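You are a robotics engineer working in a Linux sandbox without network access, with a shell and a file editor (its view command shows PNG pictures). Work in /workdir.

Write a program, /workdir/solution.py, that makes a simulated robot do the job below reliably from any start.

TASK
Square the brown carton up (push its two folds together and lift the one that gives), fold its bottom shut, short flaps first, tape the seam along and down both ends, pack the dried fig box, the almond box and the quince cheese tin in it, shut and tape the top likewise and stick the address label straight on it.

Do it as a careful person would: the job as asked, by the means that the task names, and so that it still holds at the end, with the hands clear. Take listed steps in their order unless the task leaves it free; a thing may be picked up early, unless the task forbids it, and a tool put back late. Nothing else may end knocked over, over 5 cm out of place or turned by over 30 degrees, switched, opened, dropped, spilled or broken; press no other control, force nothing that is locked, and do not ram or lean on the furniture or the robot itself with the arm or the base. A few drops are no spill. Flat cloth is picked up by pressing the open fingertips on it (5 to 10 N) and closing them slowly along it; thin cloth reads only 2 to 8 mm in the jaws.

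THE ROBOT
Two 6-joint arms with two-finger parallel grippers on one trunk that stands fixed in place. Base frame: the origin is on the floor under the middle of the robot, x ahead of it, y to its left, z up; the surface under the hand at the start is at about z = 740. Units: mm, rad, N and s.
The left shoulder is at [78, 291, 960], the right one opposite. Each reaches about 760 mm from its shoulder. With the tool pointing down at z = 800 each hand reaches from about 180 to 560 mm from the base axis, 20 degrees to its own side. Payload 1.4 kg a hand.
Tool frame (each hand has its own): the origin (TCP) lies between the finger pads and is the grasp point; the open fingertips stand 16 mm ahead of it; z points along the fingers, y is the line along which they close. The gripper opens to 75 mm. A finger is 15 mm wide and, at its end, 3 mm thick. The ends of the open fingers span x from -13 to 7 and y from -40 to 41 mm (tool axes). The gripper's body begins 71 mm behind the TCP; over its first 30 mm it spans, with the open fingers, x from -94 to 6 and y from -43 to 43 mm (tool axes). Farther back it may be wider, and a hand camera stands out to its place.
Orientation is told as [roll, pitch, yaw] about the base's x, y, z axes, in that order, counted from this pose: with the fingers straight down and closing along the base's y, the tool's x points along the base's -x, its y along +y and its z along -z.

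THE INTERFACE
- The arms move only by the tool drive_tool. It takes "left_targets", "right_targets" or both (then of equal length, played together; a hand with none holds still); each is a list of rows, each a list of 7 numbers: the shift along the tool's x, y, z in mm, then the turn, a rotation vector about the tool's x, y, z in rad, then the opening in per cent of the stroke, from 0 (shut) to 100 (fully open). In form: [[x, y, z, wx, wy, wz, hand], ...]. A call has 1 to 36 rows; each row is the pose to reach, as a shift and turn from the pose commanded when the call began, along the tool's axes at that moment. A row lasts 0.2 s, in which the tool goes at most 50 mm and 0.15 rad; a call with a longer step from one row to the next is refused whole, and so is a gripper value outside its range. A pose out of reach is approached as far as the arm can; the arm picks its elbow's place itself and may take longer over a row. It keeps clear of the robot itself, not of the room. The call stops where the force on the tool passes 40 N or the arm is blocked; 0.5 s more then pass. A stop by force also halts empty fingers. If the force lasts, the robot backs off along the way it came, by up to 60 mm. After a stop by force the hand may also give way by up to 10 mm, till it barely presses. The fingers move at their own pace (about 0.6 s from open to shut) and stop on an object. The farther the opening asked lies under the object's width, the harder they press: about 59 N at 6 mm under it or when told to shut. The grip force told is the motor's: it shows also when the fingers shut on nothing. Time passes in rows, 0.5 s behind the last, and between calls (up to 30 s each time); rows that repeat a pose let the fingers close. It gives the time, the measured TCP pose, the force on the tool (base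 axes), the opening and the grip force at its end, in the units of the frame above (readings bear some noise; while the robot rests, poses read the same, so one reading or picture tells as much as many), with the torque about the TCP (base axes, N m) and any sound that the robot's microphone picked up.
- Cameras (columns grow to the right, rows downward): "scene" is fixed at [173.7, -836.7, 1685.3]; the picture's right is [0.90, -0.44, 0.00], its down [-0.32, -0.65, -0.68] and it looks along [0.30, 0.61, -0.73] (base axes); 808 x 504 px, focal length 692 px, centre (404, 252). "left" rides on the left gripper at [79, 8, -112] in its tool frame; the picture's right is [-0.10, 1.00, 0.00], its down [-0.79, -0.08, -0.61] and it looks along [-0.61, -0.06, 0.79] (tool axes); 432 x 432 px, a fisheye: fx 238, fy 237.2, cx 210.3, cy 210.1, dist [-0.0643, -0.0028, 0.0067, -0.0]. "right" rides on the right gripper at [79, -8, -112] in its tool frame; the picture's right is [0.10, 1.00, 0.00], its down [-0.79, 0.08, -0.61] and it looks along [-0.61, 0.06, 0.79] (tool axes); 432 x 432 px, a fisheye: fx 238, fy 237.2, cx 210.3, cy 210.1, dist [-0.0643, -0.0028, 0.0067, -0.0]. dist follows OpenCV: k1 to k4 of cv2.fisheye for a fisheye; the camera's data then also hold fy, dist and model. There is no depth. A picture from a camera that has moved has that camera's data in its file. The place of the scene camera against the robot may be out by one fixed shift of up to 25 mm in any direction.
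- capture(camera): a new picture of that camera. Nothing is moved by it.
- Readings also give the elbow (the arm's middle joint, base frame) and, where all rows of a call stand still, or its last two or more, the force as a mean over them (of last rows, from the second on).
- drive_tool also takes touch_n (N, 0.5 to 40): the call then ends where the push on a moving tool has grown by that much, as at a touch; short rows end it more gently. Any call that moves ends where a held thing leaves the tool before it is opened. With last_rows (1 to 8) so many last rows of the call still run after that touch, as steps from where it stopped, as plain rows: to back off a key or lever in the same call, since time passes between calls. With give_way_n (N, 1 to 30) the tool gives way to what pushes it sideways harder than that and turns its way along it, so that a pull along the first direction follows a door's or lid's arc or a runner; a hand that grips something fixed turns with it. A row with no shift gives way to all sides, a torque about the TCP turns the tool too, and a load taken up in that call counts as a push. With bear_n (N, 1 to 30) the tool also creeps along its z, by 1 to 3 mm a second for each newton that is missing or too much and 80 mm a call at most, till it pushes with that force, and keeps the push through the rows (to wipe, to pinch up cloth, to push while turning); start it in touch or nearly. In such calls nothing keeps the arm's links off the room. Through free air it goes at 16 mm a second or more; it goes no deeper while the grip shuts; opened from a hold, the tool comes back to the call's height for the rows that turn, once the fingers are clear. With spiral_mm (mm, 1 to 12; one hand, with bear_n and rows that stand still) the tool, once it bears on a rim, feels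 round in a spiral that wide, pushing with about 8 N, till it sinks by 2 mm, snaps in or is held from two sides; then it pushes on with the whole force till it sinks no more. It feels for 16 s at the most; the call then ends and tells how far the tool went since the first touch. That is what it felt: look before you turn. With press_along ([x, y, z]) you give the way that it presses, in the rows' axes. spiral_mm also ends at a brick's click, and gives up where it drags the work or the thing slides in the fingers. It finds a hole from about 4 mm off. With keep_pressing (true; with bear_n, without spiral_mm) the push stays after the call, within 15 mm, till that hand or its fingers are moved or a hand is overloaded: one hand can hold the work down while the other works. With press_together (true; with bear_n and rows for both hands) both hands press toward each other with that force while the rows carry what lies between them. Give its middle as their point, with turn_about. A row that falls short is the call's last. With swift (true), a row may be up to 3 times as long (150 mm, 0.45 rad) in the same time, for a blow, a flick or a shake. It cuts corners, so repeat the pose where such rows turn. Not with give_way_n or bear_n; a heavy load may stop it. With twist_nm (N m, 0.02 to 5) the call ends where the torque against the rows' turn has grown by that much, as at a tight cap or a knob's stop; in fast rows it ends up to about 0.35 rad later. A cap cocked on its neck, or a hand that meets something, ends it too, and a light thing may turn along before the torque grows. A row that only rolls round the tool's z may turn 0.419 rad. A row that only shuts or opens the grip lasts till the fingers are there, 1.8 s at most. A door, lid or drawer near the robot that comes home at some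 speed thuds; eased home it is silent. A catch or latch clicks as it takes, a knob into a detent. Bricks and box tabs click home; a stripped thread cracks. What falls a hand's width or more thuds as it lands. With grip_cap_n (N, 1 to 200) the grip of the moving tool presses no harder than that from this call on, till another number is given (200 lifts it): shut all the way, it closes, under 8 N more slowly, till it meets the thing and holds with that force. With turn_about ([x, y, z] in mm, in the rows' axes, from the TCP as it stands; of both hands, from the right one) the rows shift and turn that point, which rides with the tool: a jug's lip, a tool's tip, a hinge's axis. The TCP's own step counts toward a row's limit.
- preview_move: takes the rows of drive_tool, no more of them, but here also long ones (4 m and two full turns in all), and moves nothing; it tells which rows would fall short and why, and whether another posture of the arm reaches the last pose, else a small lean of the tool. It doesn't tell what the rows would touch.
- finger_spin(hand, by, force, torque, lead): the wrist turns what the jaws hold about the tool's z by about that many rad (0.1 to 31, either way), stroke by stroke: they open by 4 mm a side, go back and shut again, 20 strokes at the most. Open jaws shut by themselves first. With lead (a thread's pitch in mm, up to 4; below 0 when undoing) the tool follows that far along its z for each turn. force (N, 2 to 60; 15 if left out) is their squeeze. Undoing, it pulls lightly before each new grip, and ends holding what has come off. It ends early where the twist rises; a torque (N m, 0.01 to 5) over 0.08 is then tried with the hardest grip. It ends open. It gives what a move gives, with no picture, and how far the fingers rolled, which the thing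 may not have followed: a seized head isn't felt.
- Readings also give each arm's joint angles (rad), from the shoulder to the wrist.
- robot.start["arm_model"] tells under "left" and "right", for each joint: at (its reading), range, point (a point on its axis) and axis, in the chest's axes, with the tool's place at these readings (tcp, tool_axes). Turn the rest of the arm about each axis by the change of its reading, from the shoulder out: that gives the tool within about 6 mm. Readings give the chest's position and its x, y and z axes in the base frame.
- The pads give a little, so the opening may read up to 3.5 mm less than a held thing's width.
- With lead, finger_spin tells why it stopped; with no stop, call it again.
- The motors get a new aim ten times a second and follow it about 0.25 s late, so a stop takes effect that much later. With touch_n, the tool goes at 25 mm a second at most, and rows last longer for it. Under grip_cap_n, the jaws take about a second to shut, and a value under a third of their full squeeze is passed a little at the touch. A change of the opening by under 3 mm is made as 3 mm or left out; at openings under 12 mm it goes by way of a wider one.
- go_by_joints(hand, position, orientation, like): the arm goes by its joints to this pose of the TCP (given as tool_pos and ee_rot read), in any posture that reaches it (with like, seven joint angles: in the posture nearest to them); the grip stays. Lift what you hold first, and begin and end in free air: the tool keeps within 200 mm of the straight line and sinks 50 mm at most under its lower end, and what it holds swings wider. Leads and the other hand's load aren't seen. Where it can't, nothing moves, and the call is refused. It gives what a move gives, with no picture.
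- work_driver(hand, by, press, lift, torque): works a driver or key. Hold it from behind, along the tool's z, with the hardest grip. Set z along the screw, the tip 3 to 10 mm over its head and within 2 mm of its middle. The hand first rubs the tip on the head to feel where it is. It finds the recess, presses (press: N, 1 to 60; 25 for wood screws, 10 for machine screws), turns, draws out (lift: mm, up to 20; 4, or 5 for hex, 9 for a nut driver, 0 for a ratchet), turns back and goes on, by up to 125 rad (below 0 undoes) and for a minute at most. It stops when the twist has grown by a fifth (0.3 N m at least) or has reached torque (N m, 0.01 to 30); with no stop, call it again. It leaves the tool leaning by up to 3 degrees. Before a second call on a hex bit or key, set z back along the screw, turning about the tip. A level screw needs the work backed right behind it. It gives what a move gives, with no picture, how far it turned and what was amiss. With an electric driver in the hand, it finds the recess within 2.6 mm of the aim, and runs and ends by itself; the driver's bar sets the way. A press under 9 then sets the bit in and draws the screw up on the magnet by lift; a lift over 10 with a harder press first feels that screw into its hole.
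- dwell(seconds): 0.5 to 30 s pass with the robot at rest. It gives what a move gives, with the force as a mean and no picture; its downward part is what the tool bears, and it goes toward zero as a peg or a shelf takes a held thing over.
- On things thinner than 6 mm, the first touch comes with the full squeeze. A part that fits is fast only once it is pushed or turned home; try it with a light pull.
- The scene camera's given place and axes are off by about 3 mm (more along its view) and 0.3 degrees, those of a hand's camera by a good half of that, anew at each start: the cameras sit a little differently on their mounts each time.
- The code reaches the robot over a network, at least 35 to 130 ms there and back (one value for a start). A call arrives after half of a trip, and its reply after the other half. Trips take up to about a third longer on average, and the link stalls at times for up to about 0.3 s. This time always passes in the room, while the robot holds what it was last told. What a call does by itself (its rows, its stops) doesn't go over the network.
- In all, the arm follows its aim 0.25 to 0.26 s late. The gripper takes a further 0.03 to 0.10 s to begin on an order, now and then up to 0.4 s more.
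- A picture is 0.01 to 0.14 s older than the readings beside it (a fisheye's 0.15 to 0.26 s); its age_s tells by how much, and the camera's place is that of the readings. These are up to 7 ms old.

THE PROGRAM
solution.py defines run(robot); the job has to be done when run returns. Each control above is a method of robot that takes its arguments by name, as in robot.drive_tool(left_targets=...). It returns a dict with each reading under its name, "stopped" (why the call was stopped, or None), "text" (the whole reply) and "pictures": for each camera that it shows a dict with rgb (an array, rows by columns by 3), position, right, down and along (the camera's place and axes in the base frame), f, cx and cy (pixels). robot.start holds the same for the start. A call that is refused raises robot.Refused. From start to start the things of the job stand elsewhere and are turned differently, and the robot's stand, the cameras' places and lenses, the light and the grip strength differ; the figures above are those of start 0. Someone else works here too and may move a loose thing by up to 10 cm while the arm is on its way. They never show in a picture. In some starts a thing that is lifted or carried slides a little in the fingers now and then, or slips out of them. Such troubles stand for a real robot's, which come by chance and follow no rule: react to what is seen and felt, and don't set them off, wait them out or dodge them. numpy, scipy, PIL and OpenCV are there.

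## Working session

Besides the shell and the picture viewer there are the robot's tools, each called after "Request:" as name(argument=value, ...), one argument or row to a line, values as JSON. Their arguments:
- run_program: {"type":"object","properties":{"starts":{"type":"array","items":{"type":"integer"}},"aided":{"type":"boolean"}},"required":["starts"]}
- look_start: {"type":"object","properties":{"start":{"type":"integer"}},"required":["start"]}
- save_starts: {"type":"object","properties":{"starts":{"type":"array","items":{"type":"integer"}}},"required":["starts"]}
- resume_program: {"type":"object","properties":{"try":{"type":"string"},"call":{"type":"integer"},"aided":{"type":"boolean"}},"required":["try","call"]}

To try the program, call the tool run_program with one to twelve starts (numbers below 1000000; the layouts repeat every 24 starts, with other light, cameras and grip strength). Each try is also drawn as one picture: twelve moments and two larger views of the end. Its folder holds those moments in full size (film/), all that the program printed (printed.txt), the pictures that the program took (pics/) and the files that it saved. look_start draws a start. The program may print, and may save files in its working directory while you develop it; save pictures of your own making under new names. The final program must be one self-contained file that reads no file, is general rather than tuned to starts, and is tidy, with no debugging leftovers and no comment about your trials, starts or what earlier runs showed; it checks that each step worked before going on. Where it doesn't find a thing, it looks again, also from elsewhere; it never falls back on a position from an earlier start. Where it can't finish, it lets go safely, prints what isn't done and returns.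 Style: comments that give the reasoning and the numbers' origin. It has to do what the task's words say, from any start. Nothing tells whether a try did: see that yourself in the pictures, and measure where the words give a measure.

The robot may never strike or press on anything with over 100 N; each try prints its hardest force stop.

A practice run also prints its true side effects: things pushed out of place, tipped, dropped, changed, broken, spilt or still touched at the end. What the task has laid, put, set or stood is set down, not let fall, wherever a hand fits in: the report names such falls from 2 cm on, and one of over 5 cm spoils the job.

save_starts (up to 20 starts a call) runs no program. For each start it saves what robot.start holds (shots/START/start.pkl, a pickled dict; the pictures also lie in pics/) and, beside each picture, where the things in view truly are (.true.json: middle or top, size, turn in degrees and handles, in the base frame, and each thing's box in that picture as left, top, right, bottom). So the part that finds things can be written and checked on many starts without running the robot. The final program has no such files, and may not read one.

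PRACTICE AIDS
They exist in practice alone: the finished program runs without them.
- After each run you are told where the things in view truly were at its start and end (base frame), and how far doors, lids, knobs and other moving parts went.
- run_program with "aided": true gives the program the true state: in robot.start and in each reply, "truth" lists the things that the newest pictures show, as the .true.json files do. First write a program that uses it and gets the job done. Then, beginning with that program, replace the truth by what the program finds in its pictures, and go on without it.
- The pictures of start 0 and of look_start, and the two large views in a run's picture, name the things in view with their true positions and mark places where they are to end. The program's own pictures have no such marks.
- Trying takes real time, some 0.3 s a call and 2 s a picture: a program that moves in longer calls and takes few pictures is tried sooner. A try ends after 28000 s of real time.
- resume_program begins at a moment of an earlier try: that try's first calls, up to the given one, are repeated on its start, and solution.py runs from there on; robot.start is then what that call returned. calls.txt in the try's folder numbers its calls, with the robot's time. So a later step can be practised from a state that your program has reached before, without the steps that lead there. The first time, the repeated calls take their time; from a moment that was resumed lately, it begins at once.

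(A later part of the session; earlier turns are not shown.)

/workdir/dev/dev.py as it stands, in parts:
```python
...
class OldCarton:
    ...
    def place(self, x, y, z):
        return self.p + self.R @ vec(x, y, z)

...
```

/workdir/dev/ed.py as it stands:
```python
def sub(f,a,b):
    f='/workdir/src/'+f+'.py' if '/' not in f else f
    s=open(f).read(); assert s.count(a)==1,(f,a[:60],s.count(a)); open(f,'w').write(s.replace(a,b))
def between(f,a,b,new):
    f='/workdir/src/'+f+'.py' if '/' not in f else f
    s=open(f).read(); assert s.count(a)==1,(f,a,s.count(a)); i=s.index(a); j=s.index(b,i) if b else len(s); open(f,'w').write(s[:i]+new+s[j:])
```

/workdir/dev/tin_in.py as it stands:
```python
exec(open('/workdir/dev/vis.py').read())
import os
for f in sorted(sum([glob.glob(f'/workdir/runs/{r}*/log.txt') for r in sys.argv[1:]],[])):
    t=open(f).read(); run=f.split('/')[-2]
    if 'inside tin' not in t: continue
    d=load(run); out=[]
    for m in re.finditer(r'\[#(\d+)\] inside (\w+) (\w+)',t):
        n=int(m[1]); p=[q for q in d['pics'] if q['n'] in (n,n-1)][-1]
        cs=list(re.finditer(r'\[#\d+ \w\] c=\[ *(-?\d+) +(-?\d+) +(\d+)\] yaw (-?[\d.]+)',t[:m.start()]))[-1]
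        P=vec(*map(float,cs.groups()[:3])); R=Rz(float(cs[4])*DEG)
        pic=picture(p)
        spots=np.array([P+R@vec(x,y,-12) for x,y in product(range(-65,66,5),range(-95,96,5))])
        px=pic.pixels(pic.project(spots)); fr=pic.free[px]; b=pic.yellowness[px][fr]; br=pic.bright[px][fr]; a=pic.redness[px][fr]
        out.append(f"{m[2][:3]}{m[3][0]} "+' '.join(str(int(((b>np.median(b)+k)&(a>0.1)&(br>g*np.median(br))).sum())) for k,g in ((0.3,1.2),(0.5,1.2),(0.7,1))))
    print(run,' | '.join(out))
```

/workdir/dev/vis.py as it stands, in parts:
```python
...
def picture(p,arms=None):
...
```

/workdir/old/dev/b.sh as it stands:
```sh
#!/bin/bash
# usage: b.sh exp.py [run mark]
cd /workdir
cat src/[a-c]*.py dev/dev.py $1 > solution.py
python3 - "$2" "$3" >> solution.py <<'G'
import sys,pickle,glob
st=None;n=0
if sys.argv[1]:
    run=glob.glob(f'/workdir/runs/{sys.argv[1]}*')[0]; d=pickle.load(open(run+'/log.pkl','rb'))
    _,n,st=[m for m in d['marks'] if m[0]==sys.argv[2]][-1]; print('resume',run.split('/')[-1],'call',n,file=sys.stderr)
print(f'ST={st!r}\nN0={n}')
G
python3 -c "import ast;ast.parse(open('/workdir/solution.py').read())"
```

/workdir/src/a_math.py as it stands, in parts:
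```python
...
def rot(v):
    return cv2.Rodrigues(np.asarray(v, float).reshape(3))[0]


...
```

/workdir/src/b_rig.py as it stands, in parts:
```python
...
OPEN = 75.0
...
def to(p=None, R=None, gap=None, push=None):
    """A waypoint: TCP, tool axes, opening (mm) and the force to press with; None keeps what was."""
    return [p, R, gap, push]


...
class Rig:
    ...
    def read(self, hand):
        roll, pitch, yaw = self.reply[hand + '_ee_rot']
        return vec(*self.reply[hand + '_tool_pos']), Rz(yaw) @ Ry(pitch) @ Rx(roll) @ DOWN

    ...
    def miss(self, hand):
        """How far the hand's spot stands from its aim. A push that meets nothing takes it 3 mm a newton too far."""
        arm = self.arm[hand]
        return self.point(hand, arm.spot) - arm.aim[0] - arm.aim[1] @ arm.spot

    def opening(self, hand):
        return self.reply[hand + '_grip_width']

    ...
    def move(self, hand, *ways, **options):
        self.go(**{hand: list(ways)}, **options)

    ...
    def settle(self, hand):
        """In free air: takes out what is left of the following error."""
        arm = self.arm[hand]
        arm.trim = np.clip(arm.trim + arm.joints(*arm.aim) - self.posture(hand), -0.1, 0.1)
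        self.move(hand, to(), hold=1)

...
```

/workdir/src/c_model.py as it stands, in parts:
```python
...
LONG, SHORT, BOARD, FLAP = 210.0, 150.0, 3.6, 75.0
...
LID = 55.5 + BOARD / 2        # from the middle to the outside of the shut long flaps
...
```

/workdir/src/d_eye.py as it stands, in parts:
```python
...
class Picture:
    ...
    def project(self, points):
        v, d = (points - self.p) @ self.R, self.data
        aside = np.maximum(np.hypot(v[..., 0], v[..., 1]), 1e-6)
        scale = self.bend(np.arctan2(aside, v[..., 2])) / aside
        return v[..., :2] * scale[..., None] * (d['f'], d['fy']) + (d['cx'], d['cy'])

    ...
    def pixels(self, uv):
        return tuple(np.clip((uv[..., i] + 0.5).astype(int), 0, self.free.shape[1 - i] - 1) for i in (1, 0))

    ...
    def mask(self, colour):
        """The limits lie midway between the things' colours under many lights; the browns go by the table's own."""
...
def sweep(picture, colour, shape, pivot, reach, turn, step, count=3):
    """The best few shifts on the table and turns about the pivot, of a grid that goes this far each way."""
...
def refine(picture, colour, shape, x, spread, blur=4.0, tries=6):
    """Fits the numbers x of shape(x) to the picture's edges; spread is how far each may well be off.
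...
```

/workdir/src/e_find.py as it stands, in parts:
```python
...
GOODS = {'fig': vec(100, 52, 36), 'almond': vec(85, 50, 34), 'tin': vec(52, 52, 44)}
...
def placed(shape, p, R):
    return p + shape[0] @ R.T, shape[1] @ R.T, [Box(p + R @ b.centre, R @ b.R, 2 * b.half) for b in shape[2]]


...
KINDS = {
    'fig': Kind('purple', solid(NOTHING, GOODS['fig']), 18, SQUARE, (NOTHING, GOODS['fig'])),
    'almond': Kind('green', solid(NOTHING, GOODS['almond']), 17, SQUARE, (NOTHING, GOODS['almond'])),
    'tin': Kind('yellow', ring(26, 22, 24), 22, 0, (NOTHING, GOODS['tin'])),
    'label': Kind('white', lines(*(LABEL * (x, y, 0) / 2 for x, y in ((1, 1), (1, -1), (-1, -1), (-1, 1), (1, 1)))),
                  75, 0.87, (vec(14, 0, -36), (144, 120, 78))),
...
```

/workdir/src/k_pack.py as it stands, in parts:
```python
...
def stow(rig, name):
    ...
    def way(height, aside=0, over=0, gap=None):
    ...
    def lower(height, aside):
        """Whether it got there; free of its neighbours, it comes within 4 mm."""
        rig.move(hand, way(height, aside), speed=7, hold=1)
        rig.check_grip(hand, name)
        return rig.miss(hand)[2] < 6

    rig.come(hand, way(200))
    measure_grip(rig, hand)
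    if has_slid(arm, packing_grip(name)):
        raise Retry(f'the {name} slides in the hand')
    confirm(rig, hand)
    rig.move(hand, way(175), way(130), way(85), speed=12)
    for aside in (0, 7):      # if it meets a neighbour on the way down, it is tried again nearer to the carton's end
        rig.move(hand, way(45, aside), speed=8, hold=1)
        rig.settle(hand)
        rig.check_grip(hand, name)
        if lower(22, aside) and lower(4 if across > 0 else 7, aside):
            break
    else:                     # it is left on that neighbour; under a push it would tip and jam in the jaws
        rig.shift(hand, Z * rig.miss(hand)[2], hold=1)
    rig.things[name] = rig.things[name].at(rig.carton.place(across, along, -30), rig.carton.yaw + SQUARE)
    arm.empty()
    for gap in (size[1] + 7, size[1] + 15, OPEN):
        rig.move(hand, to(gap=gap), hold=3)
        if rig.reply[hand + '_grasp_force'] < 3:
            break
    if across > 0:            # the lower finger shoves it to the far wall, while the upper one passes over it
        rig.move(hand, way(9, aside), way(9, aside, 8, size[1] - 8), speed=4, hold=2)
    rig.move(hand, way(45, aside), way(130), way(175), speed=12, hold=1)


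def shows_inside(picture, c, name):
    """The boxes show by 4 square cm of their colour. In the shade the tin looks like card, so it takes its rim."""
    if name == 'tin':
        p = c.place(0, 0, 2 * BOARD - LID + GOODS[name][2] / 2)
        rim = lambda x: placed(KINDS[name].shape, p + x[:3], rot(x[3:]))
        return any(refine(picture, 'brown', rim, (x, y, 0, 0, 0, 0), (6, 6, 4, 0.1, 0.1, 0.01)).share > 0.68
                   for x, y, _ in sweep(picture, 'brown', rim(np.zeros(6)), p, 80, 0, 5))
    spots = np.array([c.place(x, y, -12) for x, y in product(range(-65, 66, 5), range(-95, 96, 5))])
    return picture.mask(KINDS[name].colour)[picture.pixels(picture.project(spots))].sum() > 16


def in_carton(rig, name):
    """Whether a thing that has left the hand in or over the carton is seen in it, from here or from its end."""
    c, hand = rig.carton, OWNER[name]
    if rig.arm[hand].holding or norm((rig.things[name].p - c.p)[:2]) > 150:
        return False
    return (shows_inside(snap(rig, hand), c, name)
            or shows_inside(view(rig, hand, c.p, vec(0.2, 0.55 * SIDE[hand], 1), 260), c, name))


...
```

```bash
cd /workdir; export OMP_NUM_THREADS=1; python3 - <<'E'
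exec(open('dev/ed.py').read())
sub('k_pack','''        return rig.miss(hand)[2] < 6

''','''        return rig.miss(hand)[2] < 6

    def let_go():
        """The jaws open no wider than they must, as the walls are near."""
        for gap in (size[1] + 7, size[1] + 15, OPEN):
            rig.move(hand, to(gap=gap), hold=3)
            if rig.reply[hand + '_grasp_force'] < 3:
                break

''')
sub('k_pack','''    for gap in (size[1] + 7, size[1] + 15, OPEN):
        rig.move(hand, to(gap=gap), hold=3)
        if rig.reply[hand + '_grasp_force'] < 3:
            break
    if across > 0:            # the lower finger shoves it to the far wall, while the upper one passes over it
        rig.move(hand, way(9, aside), way(9, aside, 8, size[1] - 8), speed=4, hold=2)
''','''    let_go()
    if across > 0:            # the lower finger shoves it to the far wall, while the upper one passes over it
        rig.move(hand, way(9, aside), speed=4, hold=1)
        rig.settle(hand)
        rig.move(hand, way(9, aside, 8, size[1] - 8), speed=4, hold=2)
        if rig.opening(hand) > size[1] - 5:       # it has not passed, and would carry the box out again
            let_go()
''')
sub('k_pack','''    """The boxes show by 4 square cm of their colour. In the shade the tin looks like card, so it takes its rim."""
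    if name == 'tin':
        p = c.place(0, 0, 2 * BOARD - LID + GOODS[name][2] / 2)
        rim = lambda x: placed(KINDS[name].shape, p + x[:3], rot(x[3:]))
        return any(refine(picture, 'brown', rim, (x, y, 0, 0, 0, 0), (6, 6, 4, 0.1, 0.1, 0.01)).share > 0.68
                   for x, y, _ in sweep(picture, 'brown', rim(np.zeros(6)), p, 80, 0, 5))
    spots = np.array([c.place(x, y, -12) for x, y in product(range(-65, 66, 5), range(-95, 96, 5))])
    return picture.mask(KINDS[name].colour)[picture.pixels(picture.project(spots))].sum() > 16
''','''    """It takes 4 square cm of its colour. The tin is only a deeper yellow than the card, so its rim counts too."""
    spots = np.array([c.place(x, y, -12) for x, y in product(range(-65, 66, 5), range(-95, 96, 5))])
    floor = picture.pixels(picture.project(spots))
    if name != 'tin':
        return picture.mask(KINDS[name].colour)[floor].sum() > 16
    free, yellowness, bright = picture.mask('brown')[floor], picture.yellowness[floor], picture.bright[floor]
    p = c.place(0, 0, 2 * BOARD - LID + GOODS[name][2] / 2)
    rim = lambda x: placed(KINDS[name].shape, p + x[:3], rot(x[3:]))
    return free.any() and (
        (free & (yellowness > np.median(yellowness[free]) + 0.5) & (bright > 1.2 * np.median(bright[free]))).sum() > 16
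        or any(refine(picture, 'brown', rim, (x, y, 0, 0, 0, 0), (6, 6, 4, 0.1, 0.1, 0.01)).share > 0.68
               for x, y, _ in sweep(picture, 'brown', rim(np.zeros(6)), p, 80, 0, 5)))
''')
E
grep -n "inside" -B3 -A12 dev/*.py | grep -v tin_in | head -60; cat dev/b.sh
```

```text
dev/dev.py-190-            print(f'     [#{g.robot.n}] label',r and (np.round(r[0]-P,1),round((r[1]-heading(R[:,0]))/DEG,1)),'true',t and tc and (np.round(seam(tc)[1]@(vec(*t['centre'])-seam(tc)[0]),1),round(wrap((t['yaw']+90)*DEG-label_place(tc)[1],np.pi)/DEG,1))); return r
dev/dev.py-191-        return w
dev/dev.py-192-    if not DRY: patch('label_in',_label)
dev/dev.py:193:    def _inside(f):
dev/dev.py-194-        def w(picture,c,name):
dev/dev.py-195-            if name=='tin':
dev/dev.py-196-                p = c.place(0, 0, 2 * BOARD - LID + GOODS[name][2] / 2); rim = lambda x: placed(KINDS[name].shape, p + x[:3], rot(x[3:]))
dev/dev.py-197-                v=[round(refine(picture, 'brown', rim, (x, y, 0, 0, 0, 0), (6, 6, 4, 0.1, 0.1, 0.01)).share,2) for x, y, _ in sweep(picture, 'brown', rim(np.zeros(6)), p, 80, 0, 5)]
dev/dev.py-198-            else: v=picture.mask(KINDS[name].colour)[picture.pixels(picture.project(np.array([c.place(x, y, -12) for x, y in product(range(-65, 66, 5), range(-95, 96, 5))])))].sum()
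dev/dev.py:199:            r=f(picture,c,name); print(f'     [#{G["rig"].robot.n}] inside',name,r,*np.ravel(v)); return r
dev/dev.py-200-        return w
dev/dev.py:201:    if not DRY: patch('shows_inside',_inside)
dev/dev.py-202-    def _locate(f):
dev/dev.py-203-        def w(P,n,*a):
dev/dev.py-204-            r=f(P,n,*a); g=G['rig']; t=truepose(g.robot.truth,n)
dev/dev.py-205-            if len(P)==1 or not r: print(f'     [#{g.robot.n}]',_fmt(r) if r else n+' NONE',*(['err',np.round(r.p-t[0]-G['gauge'],1),round(wrap(r.yaw-t[1],np.pi)/DEG*(n!='tin'),1)] if r and t else []))
dev/dev.py-206-            return r
dev/dev.py-207-        return w
dev/dev.py-208-    def _survey(f):
dev/dev.py-209-        @wraps(f)
dev/dev.py-210-        def w(g):
dev/dev.py-211-            f(g); T={}
dev/dev.py-212-            for p in LOG['pics']: T.update(things(p['truth']))
dev/dev.py-213-            t=true_carton(T,g.carton)
--
--
dev/wrap.py-7-        if stack and len(lines[row-1])>120 and lines[row-1][:col].strip():
dev/wrap.py-8-            prev=toks[i-1]
dev/wrap.py-9-            kind=0 if t.string in('for',) else 1 if prev.string==',' and t.string not in 'in)' else 2 if t.string in '+-' and prev.string not in '(,[*/=' and t.type==tokenize.OP else None
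dev/wrap.py:10:            # no break inside a lambda's or a for's list of names
dev/wrap.py-11-            back=[k.string for k in toks[max(0,i-14):i] if k.start[0]==row]
dev/wrap.py-12-            if kind==1 and ('for' in back and 'in' not in back[len(back)-back[::-1].index('for'):] ): kind=None
dev/wrap.py-13-            if kind is not None: cands.setdefault(row,[]).append((len(stack),kind,col,stack[-1]))
dev/wrap.py-14-        if t.type==tokenize.OP and t.string in '([{': stack.append(col+1)
dev/wrap.py-15-        elif t.type==tokenize.OP and t.string in ')]}': stack.pop()
dev/wrap.py-16-    for row,c in sorted(cands.items()):
dev/wrap.py-17-        L=lines[row-1]
dev/wrap.py-18-        ok=[(d,k,-col,ind) for d,k,col,ind in c if len(L[:col].rstrip())<=120 and ind+len(L)-col<=120]
dev/wrap.py-19-        if ok:
dev/wrap.py-20-            d,k,col,ind=min(ok); lines[row-1]=L[:-col].rstrip()+'\n'+' '*ind+L[-col:]; print(lines[row-1]); return '\n'.join(lines)
dev/wrap.py-21-for f in sorted(glob.glob('/workdir/src/[a-w]*.py')):
dev/wrap.py-22-    s=s0=open(f).read()
#!/bin/bash
# usage: b.sh exp.py|stage [run mark]
cd /workdir
if [ -f "$1" ]; then cat src/[a-w]*.py dev/dev.py dev/z3.py $1 > solution.py; else (cat src/[a-w]*.py dev/dev.py dev/z3.py; echo "def exp(g): real(g) if '$1'=='real' else stages(g,'$1')") > solution.py; fi
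python3 - "$2" "$3" >> solution.py <<'G'
import sys,pickle,glob
st=None;n=0
if sys.argv[1]:
    run=glob.glob(f'/workdir/runs/{sys.argv[1]}' if 'start' in sys.argv[1] else f'/workdir/runs/{sys.argv[1]}*')[0]; d=pickle.load(open(run+'/log.pkl','rb'))
    _,n,st=[m for m in d['marks'] if m[0]==sys.argv[2]][-1]; print('resume',run.split('/')[-1],'call',n,file=sys.stderr)
import os; print(f'ST={st!r}\nN0={n}\nPEEK={os.environ.get("PEEK","").split()}')
G
python3 -c "import ast;ast.parse(open('/workdir/solution.py').read())"
```

```bash
cd /workdir; export OMP_NUM_THREADS=1; python3 - <<'E'
exec(open('dev/ed.py').read())
s=open('src/k_pack.py').read()
a=s.index('def shows_inside'); b=s.index('def in_carton')
s=s[:a]+'''def shows_inside(picture, c, name):
    """It takes 4 square cm of its colour. The tin is only a deeper yellow than the card, so its rim counts too."""
    spots = np.array([c.place(x, y, -12) for x, y in product(range(-65, 66, 5), range(-95, 96, 5))])
    floor = picture.pixels(picture.project(spots))
    if name != 'tin':
        return picture.mask(KINDS[name].colour)[floor].sum() > 16
    brown = picture.mask('brown')[floor]
    yellowness, bright = picture.yellowness[floor][brown], picture.bright[floor][brown]
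    if brown.any() and ((yellowness > np.median(yellowness) + 0.5) & (bright > 1.2 * np.median(bright))).sum() > 16:
        return True
    p = c.place(0, 0, 2 * BOARD - LID + GOODS[name][2] / 2)
    rim = lambda x: placed(KINDS[name].shape, p + x[:3], rot(x[3:]))
    return any(refine(picture, 'brown', rim, (x, y, 0, 0, 0, 0), (6, 6, 4, 0.1, 0.1, 0.01)).share > 0.68
               for x, y, _ in sweep(picture, 'brown', rim(np.zeros(6)), p, 80, 0, 5))


'''+s[b:]
open('src/k_pack.py','w').write(s)
s=open('dev/tin_in.py').read()
s=s.replace("fr=pic.free[px];","fr=pic.mask('brown')[px];").replace("((0.3,1.2),(0.5,1.2),(0.7,1))","((0.5,1.2),)")
open('dev/tin_in.py','w').write(s)
E
python3 dev/tin_in.py 092; dev/b.sh done; python3 dev/fake.py -q 5 2>&1 | tail -4; dev/b.sh real
```

```text
092_start149 figT 0 | almT 0 | tinF 39 | tinF 0
092_start154 figT 0 | almT 0 | tinT 40
092_start155 figT 0 | almT 0 | tinT 40
092_start156 figT 0 | almT 0 | tinT 70
092_start157 figT 0 | almT 0 | tinT 44
092_start158 figT 0 | almT 0 | tinT 34
092_start159 figT 0 | almT 0 | tinT 35
092_start160 figT 0 | almT 0 | tinT 18
092_start161 figT 0 | almT 0 | tinT 26
092_start162 figT 0 | almT 0 | tinT 38
092_start163 figT 0 | almT 0 | tinF 36 | tinF 47
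092_start164 figT 0 | almT 0 | tinT 27
  take right gun ([-95 -28  -6] R) t=1479 #596
  put right gun@[ 692 -362]-14 t=1491 #602
== mark done call 608 t=1501 cpu 35
sim 1504 cpu 35
```

```bash
cd /workdir; wc -l src/*.py; cat src/a_math.py; cat src/c_model.py
```

```text
   218 src/a_math.py
   453 src/b_rig.py
    95 src/c_model.py
   234 src/d_eye.py
   280 src/e_find.py
   152 src/f_look.py
   424 src/g_start.py
   247 src/h_flaps.py
   295 src/i_tape.py
    81 src/j_turn.py
   112 src/k_pack.py
   113 src/l_label.py
    57 src/m_job.py
  2761 total
"""Squares a flat carton up, shuts and tapes its bottom, packs three goods, shuts and tapes its top and labels it.

The arms are soft and their readings are out by degrees. So they are first calibrated on the flat carton; all moves
are then planned in true poses, and each command is led by what friction, load and the wanted push will take from it.
Things are found by fitting their edges to the hand cameras' pictures. Each step looks once more before it touches,
checks its result, and begins again from a fresh look if something has slipped or has been moved.
"""
import re
from contextlib import suppress
from copy import copy
from functools import wraps
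from itertools import product

import cv2
import numpy as np
from scipy import ndimage
from scipy.optimize import least_squares
from scipy.spatial.transform import Rotation

# ---------------------------------------------------------------- geometry (mm, rad, N; base frame)

X, Y, Z = np.eye(3)
NOTHING = np.zeros(3)
DEG = np.pi / 180
TABLE = 740.0
DOWN = np.diag([-1.0, 1.0, -1.0])       # tool axes with the fingers straight down
HANDS = ('left', 'right')
SIDE = {'left': 1, 'right': -1}
OTHER = {'left': 'right', 'right': 'left'}


class GiveUp(Exception):
    """A step that cannot be done; the text says which."""


class Retry(GiveUp):
    """A step that went wrong, or whose thing was moved, and that may work when begun again."""


def vec(*a):
    return np.array(a, float)


def norm(v):
    return float(np.linalg.norm(v))


def unit(v):
    return np.asarray(v, float) / np.linalg.norm(v)


def wrap(a, period=2 * np.pi):
    return (a + period / 2) % period - period / 2


def rot(v):
    return cv2.Rodrigues(np.asarray(v, float).reshape(3))[0]


def rotvec(R):
    return Rotation.from_matrix(R).as_rotvec()


def about(axis, angle):
    """Turn about base axis 0, 1 or 2; an array of angles gives an array of matrices."""
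    angle = np.asarray(angle, float)
    R = np.zeros(angle.shape + (3, 3))
    i, j = (axis + 1) % 3, (axis + 2) % 3
    R[..., axis, axis] = 1
    R[..., i, i] = R[..., j, j] = np.cos(angle)
    R[..., j, i] = np.sin(angle)
    R[..., i, j] = -np.sin(angle)
    return R


def Rx(a):
    return about(0, a)


def Ry(a):
    return about(1, a)


def Rz(a):
    return about(2, a)


def heading(v):
    return float(np.arctan2(v[1], v[0]))


def level(a):
    return vec(np.cos(a), np.sin(a), 0)


def axes(z, x):
    """Tool axes with the fingers along z and the camera's side as near to x as can be."""
    z = unit(z)
    x = unit(x - z * np.dot(x, z))
    return np.column_stack([x, np.cross(z, x), z])


# ---------------------------------------------------------------- the arms

# Link lengths and joint ranges, reduced from robot.start["arm_model"]; the right arm mirrors the left.
SHOULDER, UPPER, FORE, FORE_TILT, WRIST = 20.0, 264.0, 252.4, 0.2395, 74.0
WRIST_TO_TCP = vec(44.2, 0, 166)
RANGE = np.array([[-2.583, 3.019], [-1.535, 2.059], [0.035, 3.054], [-1.535, 1.535], [0.035, 3.106], [-2.059, 2.059]])


def mount(hand):
    return vec(60, 300 * SIDE[hand], 960)


def chain(hand, q):
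    """TCP, tool axes, and a point on each joint's axis with that axis. Takes one posture or many."""
    s, q = SIDE[hand], np.moveaxis(np.asarray(q, float), -1, 0)
    A = Rz(-s * q[0])
    B = A @ Ry(q[1] + q[2] + q[3])
    C = B @ Rx(-s * (q[4] - np.pi / 2))
    R = C @ Rz(-s * q[5])
    shoulder = mount(hand) + A[..., 0] * SHOULDER
    elbow = shoulder + (A @ Ry(q[1]))[..., 2] * UPPER
    fore = elbow + (A @ Ry(q[1] + q[2] - FORE_TILT))[..., 2] * FORE
    wrist = fore + B[..., 2] * WRIST
    points = np.stack([0 * wrist + mount(hand), shoulder, elbow, fore, wrist, wrist], -2)
    turns = np.stack([-s * A[..., 2], A[..., 1], A[..., 1], A[..., 1], -s * B[..., 0], -s * C[..., 2]], -2)
    return wrist + R @ WRIST_TO_TCP, R, points, turns


def fk(hand, q):
    return chain(hand, q)[:2]


def ik(hand, p, R):
    """Elbow-up posture for one pose or many, and how far (rad) it keeps from the joints' ends and a straight arm."""
    s = SIDE[hand]
    w = p - R @ WRIST_TO_TCP - mount(hand)
    swing = np.arctan2(w[..., 1], w[..., 0])
    z = np.einsum('...ji,...j->...i', Rz(swing), R[..., 2])
    aside = np.arcsin(np.clip(-z[..., 1], -1, 1))
    pitch = np.arctan2(z[..., 0], z[..., 2])
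    pitch = np.where(pitch < -np.pi / 2, pitch + 2 * np.pi, pitch)
    out = np.hypot(w[..., 0], w[..., 1]) - SHOULDER - WRIST * np.sin(pitch)
    up = w[..., 2] - WRIST * np.cos(pitch)
    far = np.hypot(out, up)
    bend = np.arccos(np.clip((far ** 2 - UPPER ** 2 - FORE ** 2) / (2 * UPPER * FORE), -1, 1))
    q2 = np.arctan2(out, up) - np.arctan2(FORE * np.sin(bend), UPPER + FORE * np.cos(bend))
    q3 = bend + FORE_TILT
    M = np.swapaxes(Rz(swing) @ Ry(pitch) @ Rx(aside), -1, -2) @ R
    q = np.stack([-s * swing, q2, q3, pitch - q2 - q3, np.pi / 2 - s * aside,
                  -s * np.arctan2(M[..., 1, 0], M[..., 0, 0])], -1)
    margin = np.minimum(q - RANGE[:, 0], RANGE[:, 1] - q).min(-1)
    margin = np.minimum(margin, 1.4 - np.abs(aside))        # the wrist is singular at a quarter turn aside
    return q, np.minimum(margin, bend - 0.25 - np.maximum(far - UPPER - FORE, 0) / 100)


def joint_torque(hand, q, force, point):
    """N m at each joint that make the tool push with this force at this point (tool frame)."""
    p, R, points, turns = chain(hand, q)
    return np.einsum('...ij,...j->...i', np.cross(turns, (p + R @ point)[..., None, :] - points), force) / 1000


# ---------------------------------------------------------------- what could collide

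def finger_balls():
    """One finger as balls (x, y from its inner face, z, radius): a fin that widens toward the tool's -x."""
    balls = []
    for z, back, r in ((13.5, -10, 2.2), (8, -15, 2.8), (0, -22, 4), (-10, -31, 5.2), (-21, -43, 6.5),
                       (-33, -62, 8.5), (-44, -85, 9), (-58, -96, 12)):
        count = int(np.clip((6 - back) / (2.4 * r), 2, 4))
        balls += [(x, r, z, r) for x in np.linspace(back + r, 6 - r, count)]
    return np.array(balls)


FINGER = finger_balls()
PALM = np.array([(x, y, -72, 13) for x in (-82, -57, -32, -7) for y in (-30, 0, 30)]      # slide plate
                + [(-44, 0, z, 32) for z in (-105, -130, -160)] + [(-82, 0, -92, 14)]     # motor
                + [(x, 0, -117, 8) for x in (0, 20, 40, 60)] + [(87, 0, -121, 20)])       # camera on its rod


def arm_balls(hand, q, gap, held=None):
    """Centres (..., n, 3) and radii of balls that cover the arm, shoulder last; held adds balls (tool frame)."""
    p, R, points, turns = chain(hand, q)
    fingers = FINGER + vec(0, gap / 2, 0, 0)
    tool = np.vstack([fingers, fingers * vec(1, -1, 1, 1), PALM] + ([] if held is None else [held]))
    shoulder, elbow, fore, wrist = (points[..., i, :] for i in range(1, 5))
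    knee = elbow + np.cross((fore - elbow) / FORE, turns[..., 1, :]) * 55      # the forearm is cranked at the elbow
    motor = -SIDE[hand] * turns[..., 4, :]
    links = ([(wrist - motor * 55, 38), ((fore + wrist) / 2, 36)]
             + [(knee + (fore - knee) * t, 38) for t in (1, 0.85, 0.7, 0.55, 0.4)]
             + [(knee + (fore - elbow) * 0.21, 56), (elbow, 56)]
             + [(shoulder + (elbow - shoulder) * t, 42) for t in (0.75, 0.5, 0.25, 0)])
    centres = np.concatenate([p[..., None, :] + np.einsum('...ij,kj->...ki', R, tool[:, :3]),
                              np.stack([c for c, _ in links], -2)], -2)
    return centres, np.r_[tool[:, 3], [r for _, r in links]]


class Box:
    """A block in the room: its middle, its axes as columns, and its full size."""

    def __init__(self, centre, R, size):
        self.centre, self.R, self.half = np.asarray(centre, float), R, np.asarray(size, float) / 2

    def distance(self, points):
        d = np.abs((points - self.centre) @ self.R) - self.half
        return np.linalg.norm(np.maximum(d, 0), axis=-1) + np.minimum(d.max(-1), 0)

    def corners(self):
        signs = np.array([(i, j, k) for i in (-1, 1) for j in (-1, 1) for k in (-1, 1)])
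        return self.centre + signs * self.half @ self.R.T


def apart(a, b):
    """For each posture of the balls a, the least gap to any of the balls b."""
    centres, radii = b[0].reshape(-1, 3), np.broadcast_to(b[1], b[0].shape[:-1]).ravel()
    d2 = (a[0] ** 2).sum(-1)[..., None] + (centres ** 2).sum(-1) - 2 * a[0] @ centres.T
    return (np.sqrt(np.maximum(d2, 0)) - radii - a[1][:, None]).min((-1, -2))


# ---------------------------------------------------------------- the carton

# Measured in the pictures: length and width, the board, the flaps, and their creases' heights from the middle.
LONG, SHORT, BOARD, FLAP = 210.0, 150.0, 3.6, 75.0
CREASE = {'near': 55.5, 'left': 52.0, 'far': 55.5, 'right': 52.0}
WALLS = tuple(CREASE)
UP, LOW = 1, -1               # the two ends
SQUARE, FLAT = np.pi / 2, 2 * DEG
LID = 55.5 + BOARD / 2        # from the middle to the outside of the shut long flaps
RIM = 55.5 + FLAP             # from the middle to the edge of the open long flaps


class Carton:
    """Twelve boards. Its axes are the base's when it stands with its long side to the robot; p is its middle.

    skew is the angle at which the far wall has risen over the near one; flaps count inward from open.
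    """

    def __init__(self, p, R, skew=SQUARE, flaps=None, taped=()):
        self.p, self.R, self.skew, self.taped = np.array(p, float), R, skew, taped
        self.flaps = dict(flaps or {(e, w): 0.0 for e in (UP, LOW) for w in WALLS})

    def but(self, **change):
        return Carton(**{**self.__dict__, **change})

    def moved(self, xy, yaw):
        """The same carton elsewhere on the table."""
        return self.but(p=vec(*xy, self.p[2]), R=Rz(yaw - self.yaw) @ self.R)

    def raised(self, skew):
        """The lying carton at another skew, with the wall on the table staying where it is."""
        return self.but(skew=skew, p=self.p + self.wall('near')[0] - self.but(skew=skew).wall('near')[0])

    @property
    def yaw(self):
        return heading(self.R[:, 1]) - np.pi / 2

    def levelled(self):
        """The same carton resting truly on the table, as it does whatever a picture makes it seem."""
        up = self.R[:, abs(self.R[2]).argmax()]
        c = self.but(R=rot(np.cross(up * np.sign(up[2]), Z)) @ self.R)
        return c.but(p=c.p + Z * (TABLE - min(box.corners()[:, 2].min() for box in c.boxes())))

    def place(self, x, y, z):
        return self.p + self.R @ vec(x, y, z)

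    def wall(self, name):
        """Middle, direction along it (leftward or away), outward normal and length of a wall."""
        rise = vec(np.sin(self.skew), -np.cos(self.skew), 0)
        sign = 1 if name in ('far', 'left') else -1
        if name in ('near', 'far'):
            middle, along, out, length = rise * SHORT / 2, Y, X, LONG
        else:
            middle, along, out, length = Y * LONG / 2, rise, np.cross(Z, rise), SHORT
        return self.p + self.R @ (middle + out * BOARD / 2) * sign, self.R @ along, self.R @ out * sign, length

    def on_flap(self, name, angle, radius, lift=0.0, end=UP):
        """A point at this radius from the crease, `lift` off the flap's outer face, with the flap at this angle."""
        middle, _, out, _ = self.wall(name)
        up, c, s = self.R[:, 2] * end, np.cos(angle), np.sin(angle)
        return middle + up * CREASE[name] + (up * c - out * s) * radius + (out * c + up * s) * (lift + BOARD / 2)

    def panels(self):
        """The boards as boxes: first axis away from the carton's middle, second along the wall."""
        boxes = {}
        for name in WALLS:
            middle, along, out, length = self.wall(name)
            boxes[name] = Box(middle, np.column_stack([self.R[:, 2], along, out]), (2 * CREASE[name], length, BOARD))
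            for end in (UP, LOW):
                up, c, s = self.R[:, 2] * end, np.cos(self.flaps[end, name]), np.sin(self.flaps[end, name])
                R = np.column_stack([up * c - out * s, along, out * c + up * s])
                width = FLAP + BOARD * (end in self.taped)       # tape hides the gap between shut flaps
                boxes[end, name] = Box(middle + up * CREASE[name] + R[:, 0] * width / 2, R, (width, length - 6, BOARD))
        return boxes

    def boxes(self, without=()):
        return [box for name, box in self.panels().items() if name not in without]

    def bent(self, name, angle):
        return self.but(flaps={**self.flaps, (UP, name): angle})

    def sealed(self):
        return self.but(flaps={**self.flaps, **{(UP, wall): SQUARE for wall in WALLS}}, taped=tuple({UP, *self.taped}))

    def sprung(self):
        """Long flaps that were pressed flat come to rest at 53 degrees."""
        return self.bent('near', 53 * DEG).bent('far', 53 * DEG).but(taped=tuple(set(self.taped) - {UP}))


def standing(xy, yaw, shut_below):
    """A square carton with its upper end open, on its shut bottom or on the edges of its open flaps."""
    flaps = {(e, w): SQUARE * (e == LOW and shut_below) for e in (UP, LOW) for w in WALLS}
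    return Carton(vec(*xy, TABLE + (LID if shut_below else RIM)), Rz(yaw), SQUARE, flaps, (LOW,) * shut_below)
```

```bash
cd /workdir; cat src/m_job.py src/l_label.py src/j_turn.py
```

```text
# ---------------------------------------------------------------- the job

# The carton's places (x, y and yaw), chosen for the arms' reach.
BOTTOM = vec(452, -94), 5 * DEG
LEFT_PACKS = vec(425, 20), -14 * DEG
TOP = vec(461, -110), 4.5 * DEG

STEPS = [('find the things', survey),
         ('square the carton up', open_carton),
         ('fold its bottom shut', fold_flaps, BOTTOM),
         ('tape the bottom', seal, BOTTOM),
         ('turn the carton over', turn_over),
         ('pack the fig box', pack, 'fig', LEFT_PACKS),
         ('pack the almond box', pack, 'almond', LEFT_PACKS),
         ('pack the tin', pack, 'tin', TOP),
         ('fold the top shut', fold_flaps, TOP),
         ('tape the top', seal, TOP),
         ('stick the label on', stick_label)]


@persistent
def clear_hands(rig):
    """Sets down what the hands still hold, and takes them away from the work."""
    for hand in HANDS:
        put_back(rig, hand)
        rig.arm[hand].empty()
    rig.rest(*HANDS)


def attempt(rig, step, *args):
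    """Whether a step worked. If not, it says why and frees the hands."""
    try:
        step(rig, *args)
        return True
    except (GiveUp, rig.robot.Refused) as trouble:
        print(f'Stopped: {trouble}.')
    for hand in HANDS:
        with suppress(GiveUp, rig.robot.Refused):
            rig.back_off(hand)
    return False


def run(robot):
    cv2.setNumThreads(1)
    rig, undone = Rig(robot), []
    for what, step, *args in STEPS:
        if undone or not attempt(rig, step, *args):
            undone.append(what)
    if undone:
        attempt(rig, clear_hands)
    if 'gun' in rig.homes and not attempt(rig, return_gun):
        undone.append('put the tape gun back')
    if not attempt(rig, clear_hands):
        undone.append('clear the hands')
    print('Not done: ' + '; '.join(undone) if undone else 'The parcel is packed, taped and labelled.')


# ---------------------------------------------------------------- the label

LABEL_PINCH = vec(-40, 0, 0)      # in its frame: 17 mm into the 23 mm that stand out over the feeder
LAYING_DIP = 14 * DEG             # with its own droop, the label's far end then comes down first


def on_label(pose, dip, swing, camera, back=0.0, above=0.0, gap=None):
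    """The fingers lie over and under the label's near end; pose is its middle and the way to its far end."""
    z = Rz(pose[1] + swing) @ vec(np.cos(dip), 0, -np.sin(dip))
    return tip_at(pose[0] + Rz(pose[1]) @ LABEL_PINCH - level(pose[1] + swing) * back + Z * above,
                  axes(z, camera * np.cross(Z, z)), TIP, gap)


def label_place(c):
    """On the far flap, as the leaflet shows, with its long side along the seam and some 9 mm from the edge."""
    middle, (along, across, _) = seam(c)
    return middle - across * 31, heading(-along)


def laying(pose, height, swing, camera):
    """The hand comes down in an arc about the label's far end, 97 mm ahead, which touches from a height of 45 mm on."""
    return on_label(pose, LAYING_DIP, swing, camera, np.sqrt(97 ** 2 - min(height, 45) ** 2) - 97, height)


def dab(c, at, height, gap=None, down=0.0):
    """The right fingertips on the label, this far along it, leaning away from the left hand."""
    along = seam(c)[1][0]
    return tip_at(label_place(c)[0] + along * at + Z * height, axes(-Z + 0.45 * along, along), TIP, gap, -down * Z)


def label_in(picture, p, R, spread):
    """The label's middle and heading in a picture, if it lies about so."""
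    fits = [fit_thing(picture, 'label', p + R @ vec(a, b, 0), R, spread, 6) for a, b in product((0, -12, 12), repeat=2)]
    fit = max(fits, key=lambda fit: fit.score)
    return (fit.pose[0], heading(fit.pose[1][:, 0])) if fit.matched > 20 and fit.share > 0.6 else None


def peel_label(rig):
    """Takes the label by its free end and peels it off the feeder, upward and back."""
    arm = rig.arm['left']
    rig.rest('right')
    aim_camera(rig, 'left', rig.things['label'].p, vec(-0.4, 0, 1), 200)
    label = find(rig, 'left', 'label')
    pose, place = (label.p, label.yaw), label_place(rig.carton)
    options = [(abs(dip - 15) / 100 + abs(swing) / 100, dip * DEG, swing * DEG, camera)
               for dip, swing, camera in product(range(5, 41, 5), range(-30, 31, 10), (1, -1))]
    plan = lambda dip, *o: [on_label(pose, dip, *o, 45), on_label(pose, dip, *o), on_label(pose, dip, *o, 30, 50),
                            laying(place, 80, *o), laying(place, 25, *o)]
    arm.spot = TIP
    how = rig.choose('left', options, plan, rig.room(['label']), 30)[1]
    rig.come('left', on_label(pose, *how, 45, 0, 30))
    rig.move('left', on_label(pose, *how), speed=8, hold=1)
    rig.move('left', to(gap=0), hold=4)
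    arm.holding, arm.grip, arm.width = 'peeled label', how[1:], LABEL[2]
    arm.held = np.array([(0, 0, z, 40) for z in (40, 85)])
    rig.move('left', on_label(pose, *how, 5, 20), speed=5, hold=1)
    rig.move('left', on_label(pose, *how, 30, 50), on_label(pose, *how, 50, 100), speed=8, hold=1)


@persistent
def lay_label(rig):
    """The left hand lays the label down, and lets go once the right has pressed its far half on."""
    arm = rig.arm['left']
    if not arm.holding:
        peel_label(rig)
    how = arm.grip
    rig.come('left', laying(label_place(rig.carton), 80, *how))
    # Seen by the same camera as the carton, the label shows how far to the side and how askew the hand has it.
    aim_camera(rig, 'right', label_place(rig.carton)[0] + Z * 40, Z - 0.7 * seam(rig.carton)[1][0], 240)
    c = confirm(rig, 'right')
    (middle, yaw), across, pointing = label_place(c), seam(c)[1][1], heading(rig.at('left')[1][:, 2]) - how[0]
    hanging = Rz(pointing) @ Ry(LAYING_DIP + 10 * DEG)
    expected = rig.point('left') - hanging @ LABEL_PINCH
    seen = label_in(snap(rig, 'right', True), expected, hanging, (6, 6, 6, 0.1, 0.1, 0.1))
    if not seen:
        arm.empty()
        raise Retry('the label is not in the hand')
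    pose = middle - across * ((seen[0] - expected) @ across), yaw - wrap(seen[1] - pointing)
    rig.move('left', *[laying(pose, height, *how) for height in (65, 50, 38, 26, 14)], speed=6, hold=1)
    arm.held = None
    rig.arm['right'].spot = TIP
    rig.come('right', dab(c, -35, 30, 45))
    rig.move('right', dab(c, -35, 0), dab(c, -35, -2, down=8), speed=6, hold=1)
    arm.empty()
    rig.move('left', to(gap=10), hold=3)
    rig.move('left', on_label(pose, LAYING_DIP, *how, 25, 17), on_label(pose, LAYING_DIP, *how, 45, 50), speed=6,
             hold=1)
    rig.move('right', dab(c, -35, 0), dab(c, -35, 30), speed=10)


@persistent
def press_label(rig):
    """Presses the label on from its far end to its near end, and checks that it lies straight."""
    c = rig.carton
    rig.rest('left')
    rig.arm['right'].spot = TIP
    rig.come('right', dab(c, -50, 30, 45))
    for at in (-50, -15, 5, 25, 48):
        rig.move('right', dab(c, at, 12), dab(c, at, 0), dab(c, at, -2, down=8), speed=6, hold=1)
        rig.move('right', dab(c, at, 0), dab(c, at, 12), speed=6)
    rig.shift('right', 30 * Z)
    picture = view(rig, 'right', label_place(c)[0], vec(-0.3, -0.6, 1), 240)
    middle, yaw = label_place(refit(picture, c).carton)
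    seen = label_in(picture, middle, Rz(yaw), (8, 8, 1.5, 0.01, 0.01, 0.1))
    if not seen or abs(wrap(seen[1] - yaw)) > 5 * DEG:
        raise GiveUp('the label lies askew' if seen else 'the label is not on the carton')


def stick_label(rig):
    lay_label(rig)
    press_label(rig)


# ---------------------------------------------------------------- turning the carton over

def tumble(rig):
    """Tips the carton a quarter turn away from the robot, pinched between the fingertips on its short walls.

    The pinched spot lies on the line from the lower far edge through the centre of gravity, so that the carton hangs
    by it with this edge down. The edge slides while the carton is raised and lowered, and sticks while it goes over
    the top; the hands roll along with it.
    """
    force, rise, fall = 5.5, -10 * DEG, 26 * DEG

    def pinched():
        """The spot, and its distance and angle from that edge. The shut flaps put the weight 11 mm off the middle."""
        c = rig.carton
        forward, corners = level(c.yaw), np.vstack([box.corners() for box in c.boxes()])
        edge = c.p + forward * ((corners - c.p) @ forward).max() + Z * (TABLE - c.p[2])
        arm = 1.42 * (c.place(0, 0, -11) - edge)
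        return edge + arm, norm(arm), np.arctan2(arm @ forward, arm[2])

    def state(y, turned):
        """The middle between the fingertips and the carton's yaw when it has turned this far."""
        (centre, radius, first), start = pinched(), rig.carton.yaw
        share = min(turned / (rise - first), 1)
        swing = radius * (np.sin(np.clip(first + turned, rise, fall)) - np.sin(rise))
        p = centre + (vec(400, y, 0) - centre) * share + X * swing
        return vec(p[0], p[1], TABLE + radius * np.cos(first + turned)), start * (1 - share)

    def tumbled(y, turned):
        c, (p, yaw) = rig.carton, state(y, turned)
        turn = Rz(yaw) @ Ry(turned) @ Rz(-c.yaw)
        return c.but(p=p + turn @ (c.p - pinched()[0]), R=turn @ c.R)

    def way(hand, how, turned, off=0.0, push=0.0, bear=0.0):
        y, lean, roll = how
        p, turn = state(y, turned)
        out = level(turn + np.pi / 2) * SIDE[hand]
        # The tips only grip on an upright face while the fingers point less than 17 degrees downward.
        R = axes(level(turn) * np.sin(lean) - out * np.cos(lean) - Z * 0.17, -Z) @ Rz(SIDE[hand] * (roll - turned))
        return tip_at(p + out * (END + 2 + off), R, TIP_END, 0, Z * bear - out * push)

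    def best(hand, y):
        rig.arm[hand].spot = TIP_END
        options = [(lean / 200 + abs(roll - 45) / 400, (y, lean * DEG, roll * DEG))
                   for lean, roll in product(range(0, 46, 5), range(0, 91, 15))]
        plan = lambda o: [way(hand, o, a, 0, force) for a in angles[::2]] + [way(hand, o, a, 30) for a in angles[::12]]
        return rig.choose(hand, options, plan, list(rig.things.values()), 0, room=15, other=False)

    # It goes over the top straight ahead, or as much to the right as keeps it and the left hand off the feeder.
    angles = np.linspace(0, SQUARE, 13)
    swept = lambda y: outline([box for angle in angles[4:] for box in tumbled(y, angle).boxes()])
    y = max((-15, -40, -65, -90), key=lambda y: min(best(hand, y)[0] for hand in HANDS) + y / 500
            - crowding(swept(y), rig.things.values(), 20))
    how = {hand: best(hand, y)[1][0] for hand in HANDS}
    both = lambda angles, *a: {h: [way(h, how[h], angle, *a) for angle in angles] for h in HANDS}
    for hand in HANDS:
        rig.come(hand, way(hand, how[hand], 0, 30))
    confirm(rig, 'right')
    rig.go(**both([0], 8), speed=10)
    rig.go(**both([0], -2), speed=3)
    rig.go(**both([0], -3, force), hold=1)
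    for part, bear in zip(np.split(angles[1:], 4), (1.0, 0.3, 0.0, 0.5)):
        rig.go(**both(part, -3, force, bear), speed=9, turn=0.07, hold=1)
    rig.go(**both([SQUARE], -3, force, -0.5), hold=1)
    rig.go(**both([SQUARE], 0))
    rig.go(**both([SQUARE], 30), speed=8, hold=1)
    rig.carton = tumbled(y, SQUARE)
    look(rig, 'right')


@persistent
def turn_over(rig):
    """Stands the carton on its taped end."""
    for _ in range(4):
        if rig.carton.R[2, 2] > -0.7:
            tumble(rig)
    c = rig.carton
    if c.R[2, 2] > -0.7:
        raise GiveUp('the carton does not turn over')
    rig.carton = standing(c.p[:2], c.yaw, True).but(skew=np.pi - c.skew)
```

```bash
cd /workdir; cat src/[a-w]*.py > solution.py; cp solution.py old/final_093.py; python3 -m pyflakes solution.py 2>&1 | head; awk 'length>120' solution.py | wc -l; grep -n -i -E "start [0-9]|trial|debug|run [0-9]|truth|open\(" solution.py | head; grep -n "print(" solution.py; python3 -c "import ast;ast.parse(open('solution.py').read())"
```

```text
python3.13: No module named pyflakes
0
1891:def shift_open(rig, place, within=12):
2006:    shift_open(rig, place, 15)
2053:        shift_open(rig, place, 30 if wall == 'near' else 8)
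2581:        shift_open(rig, place, 20)
2742:        print(f'Stopped: {trouble}.')
2761:    print('Not done: ' + '; '.join(undone) if undone else 'The parcel is packed, taped and labelled.')
```

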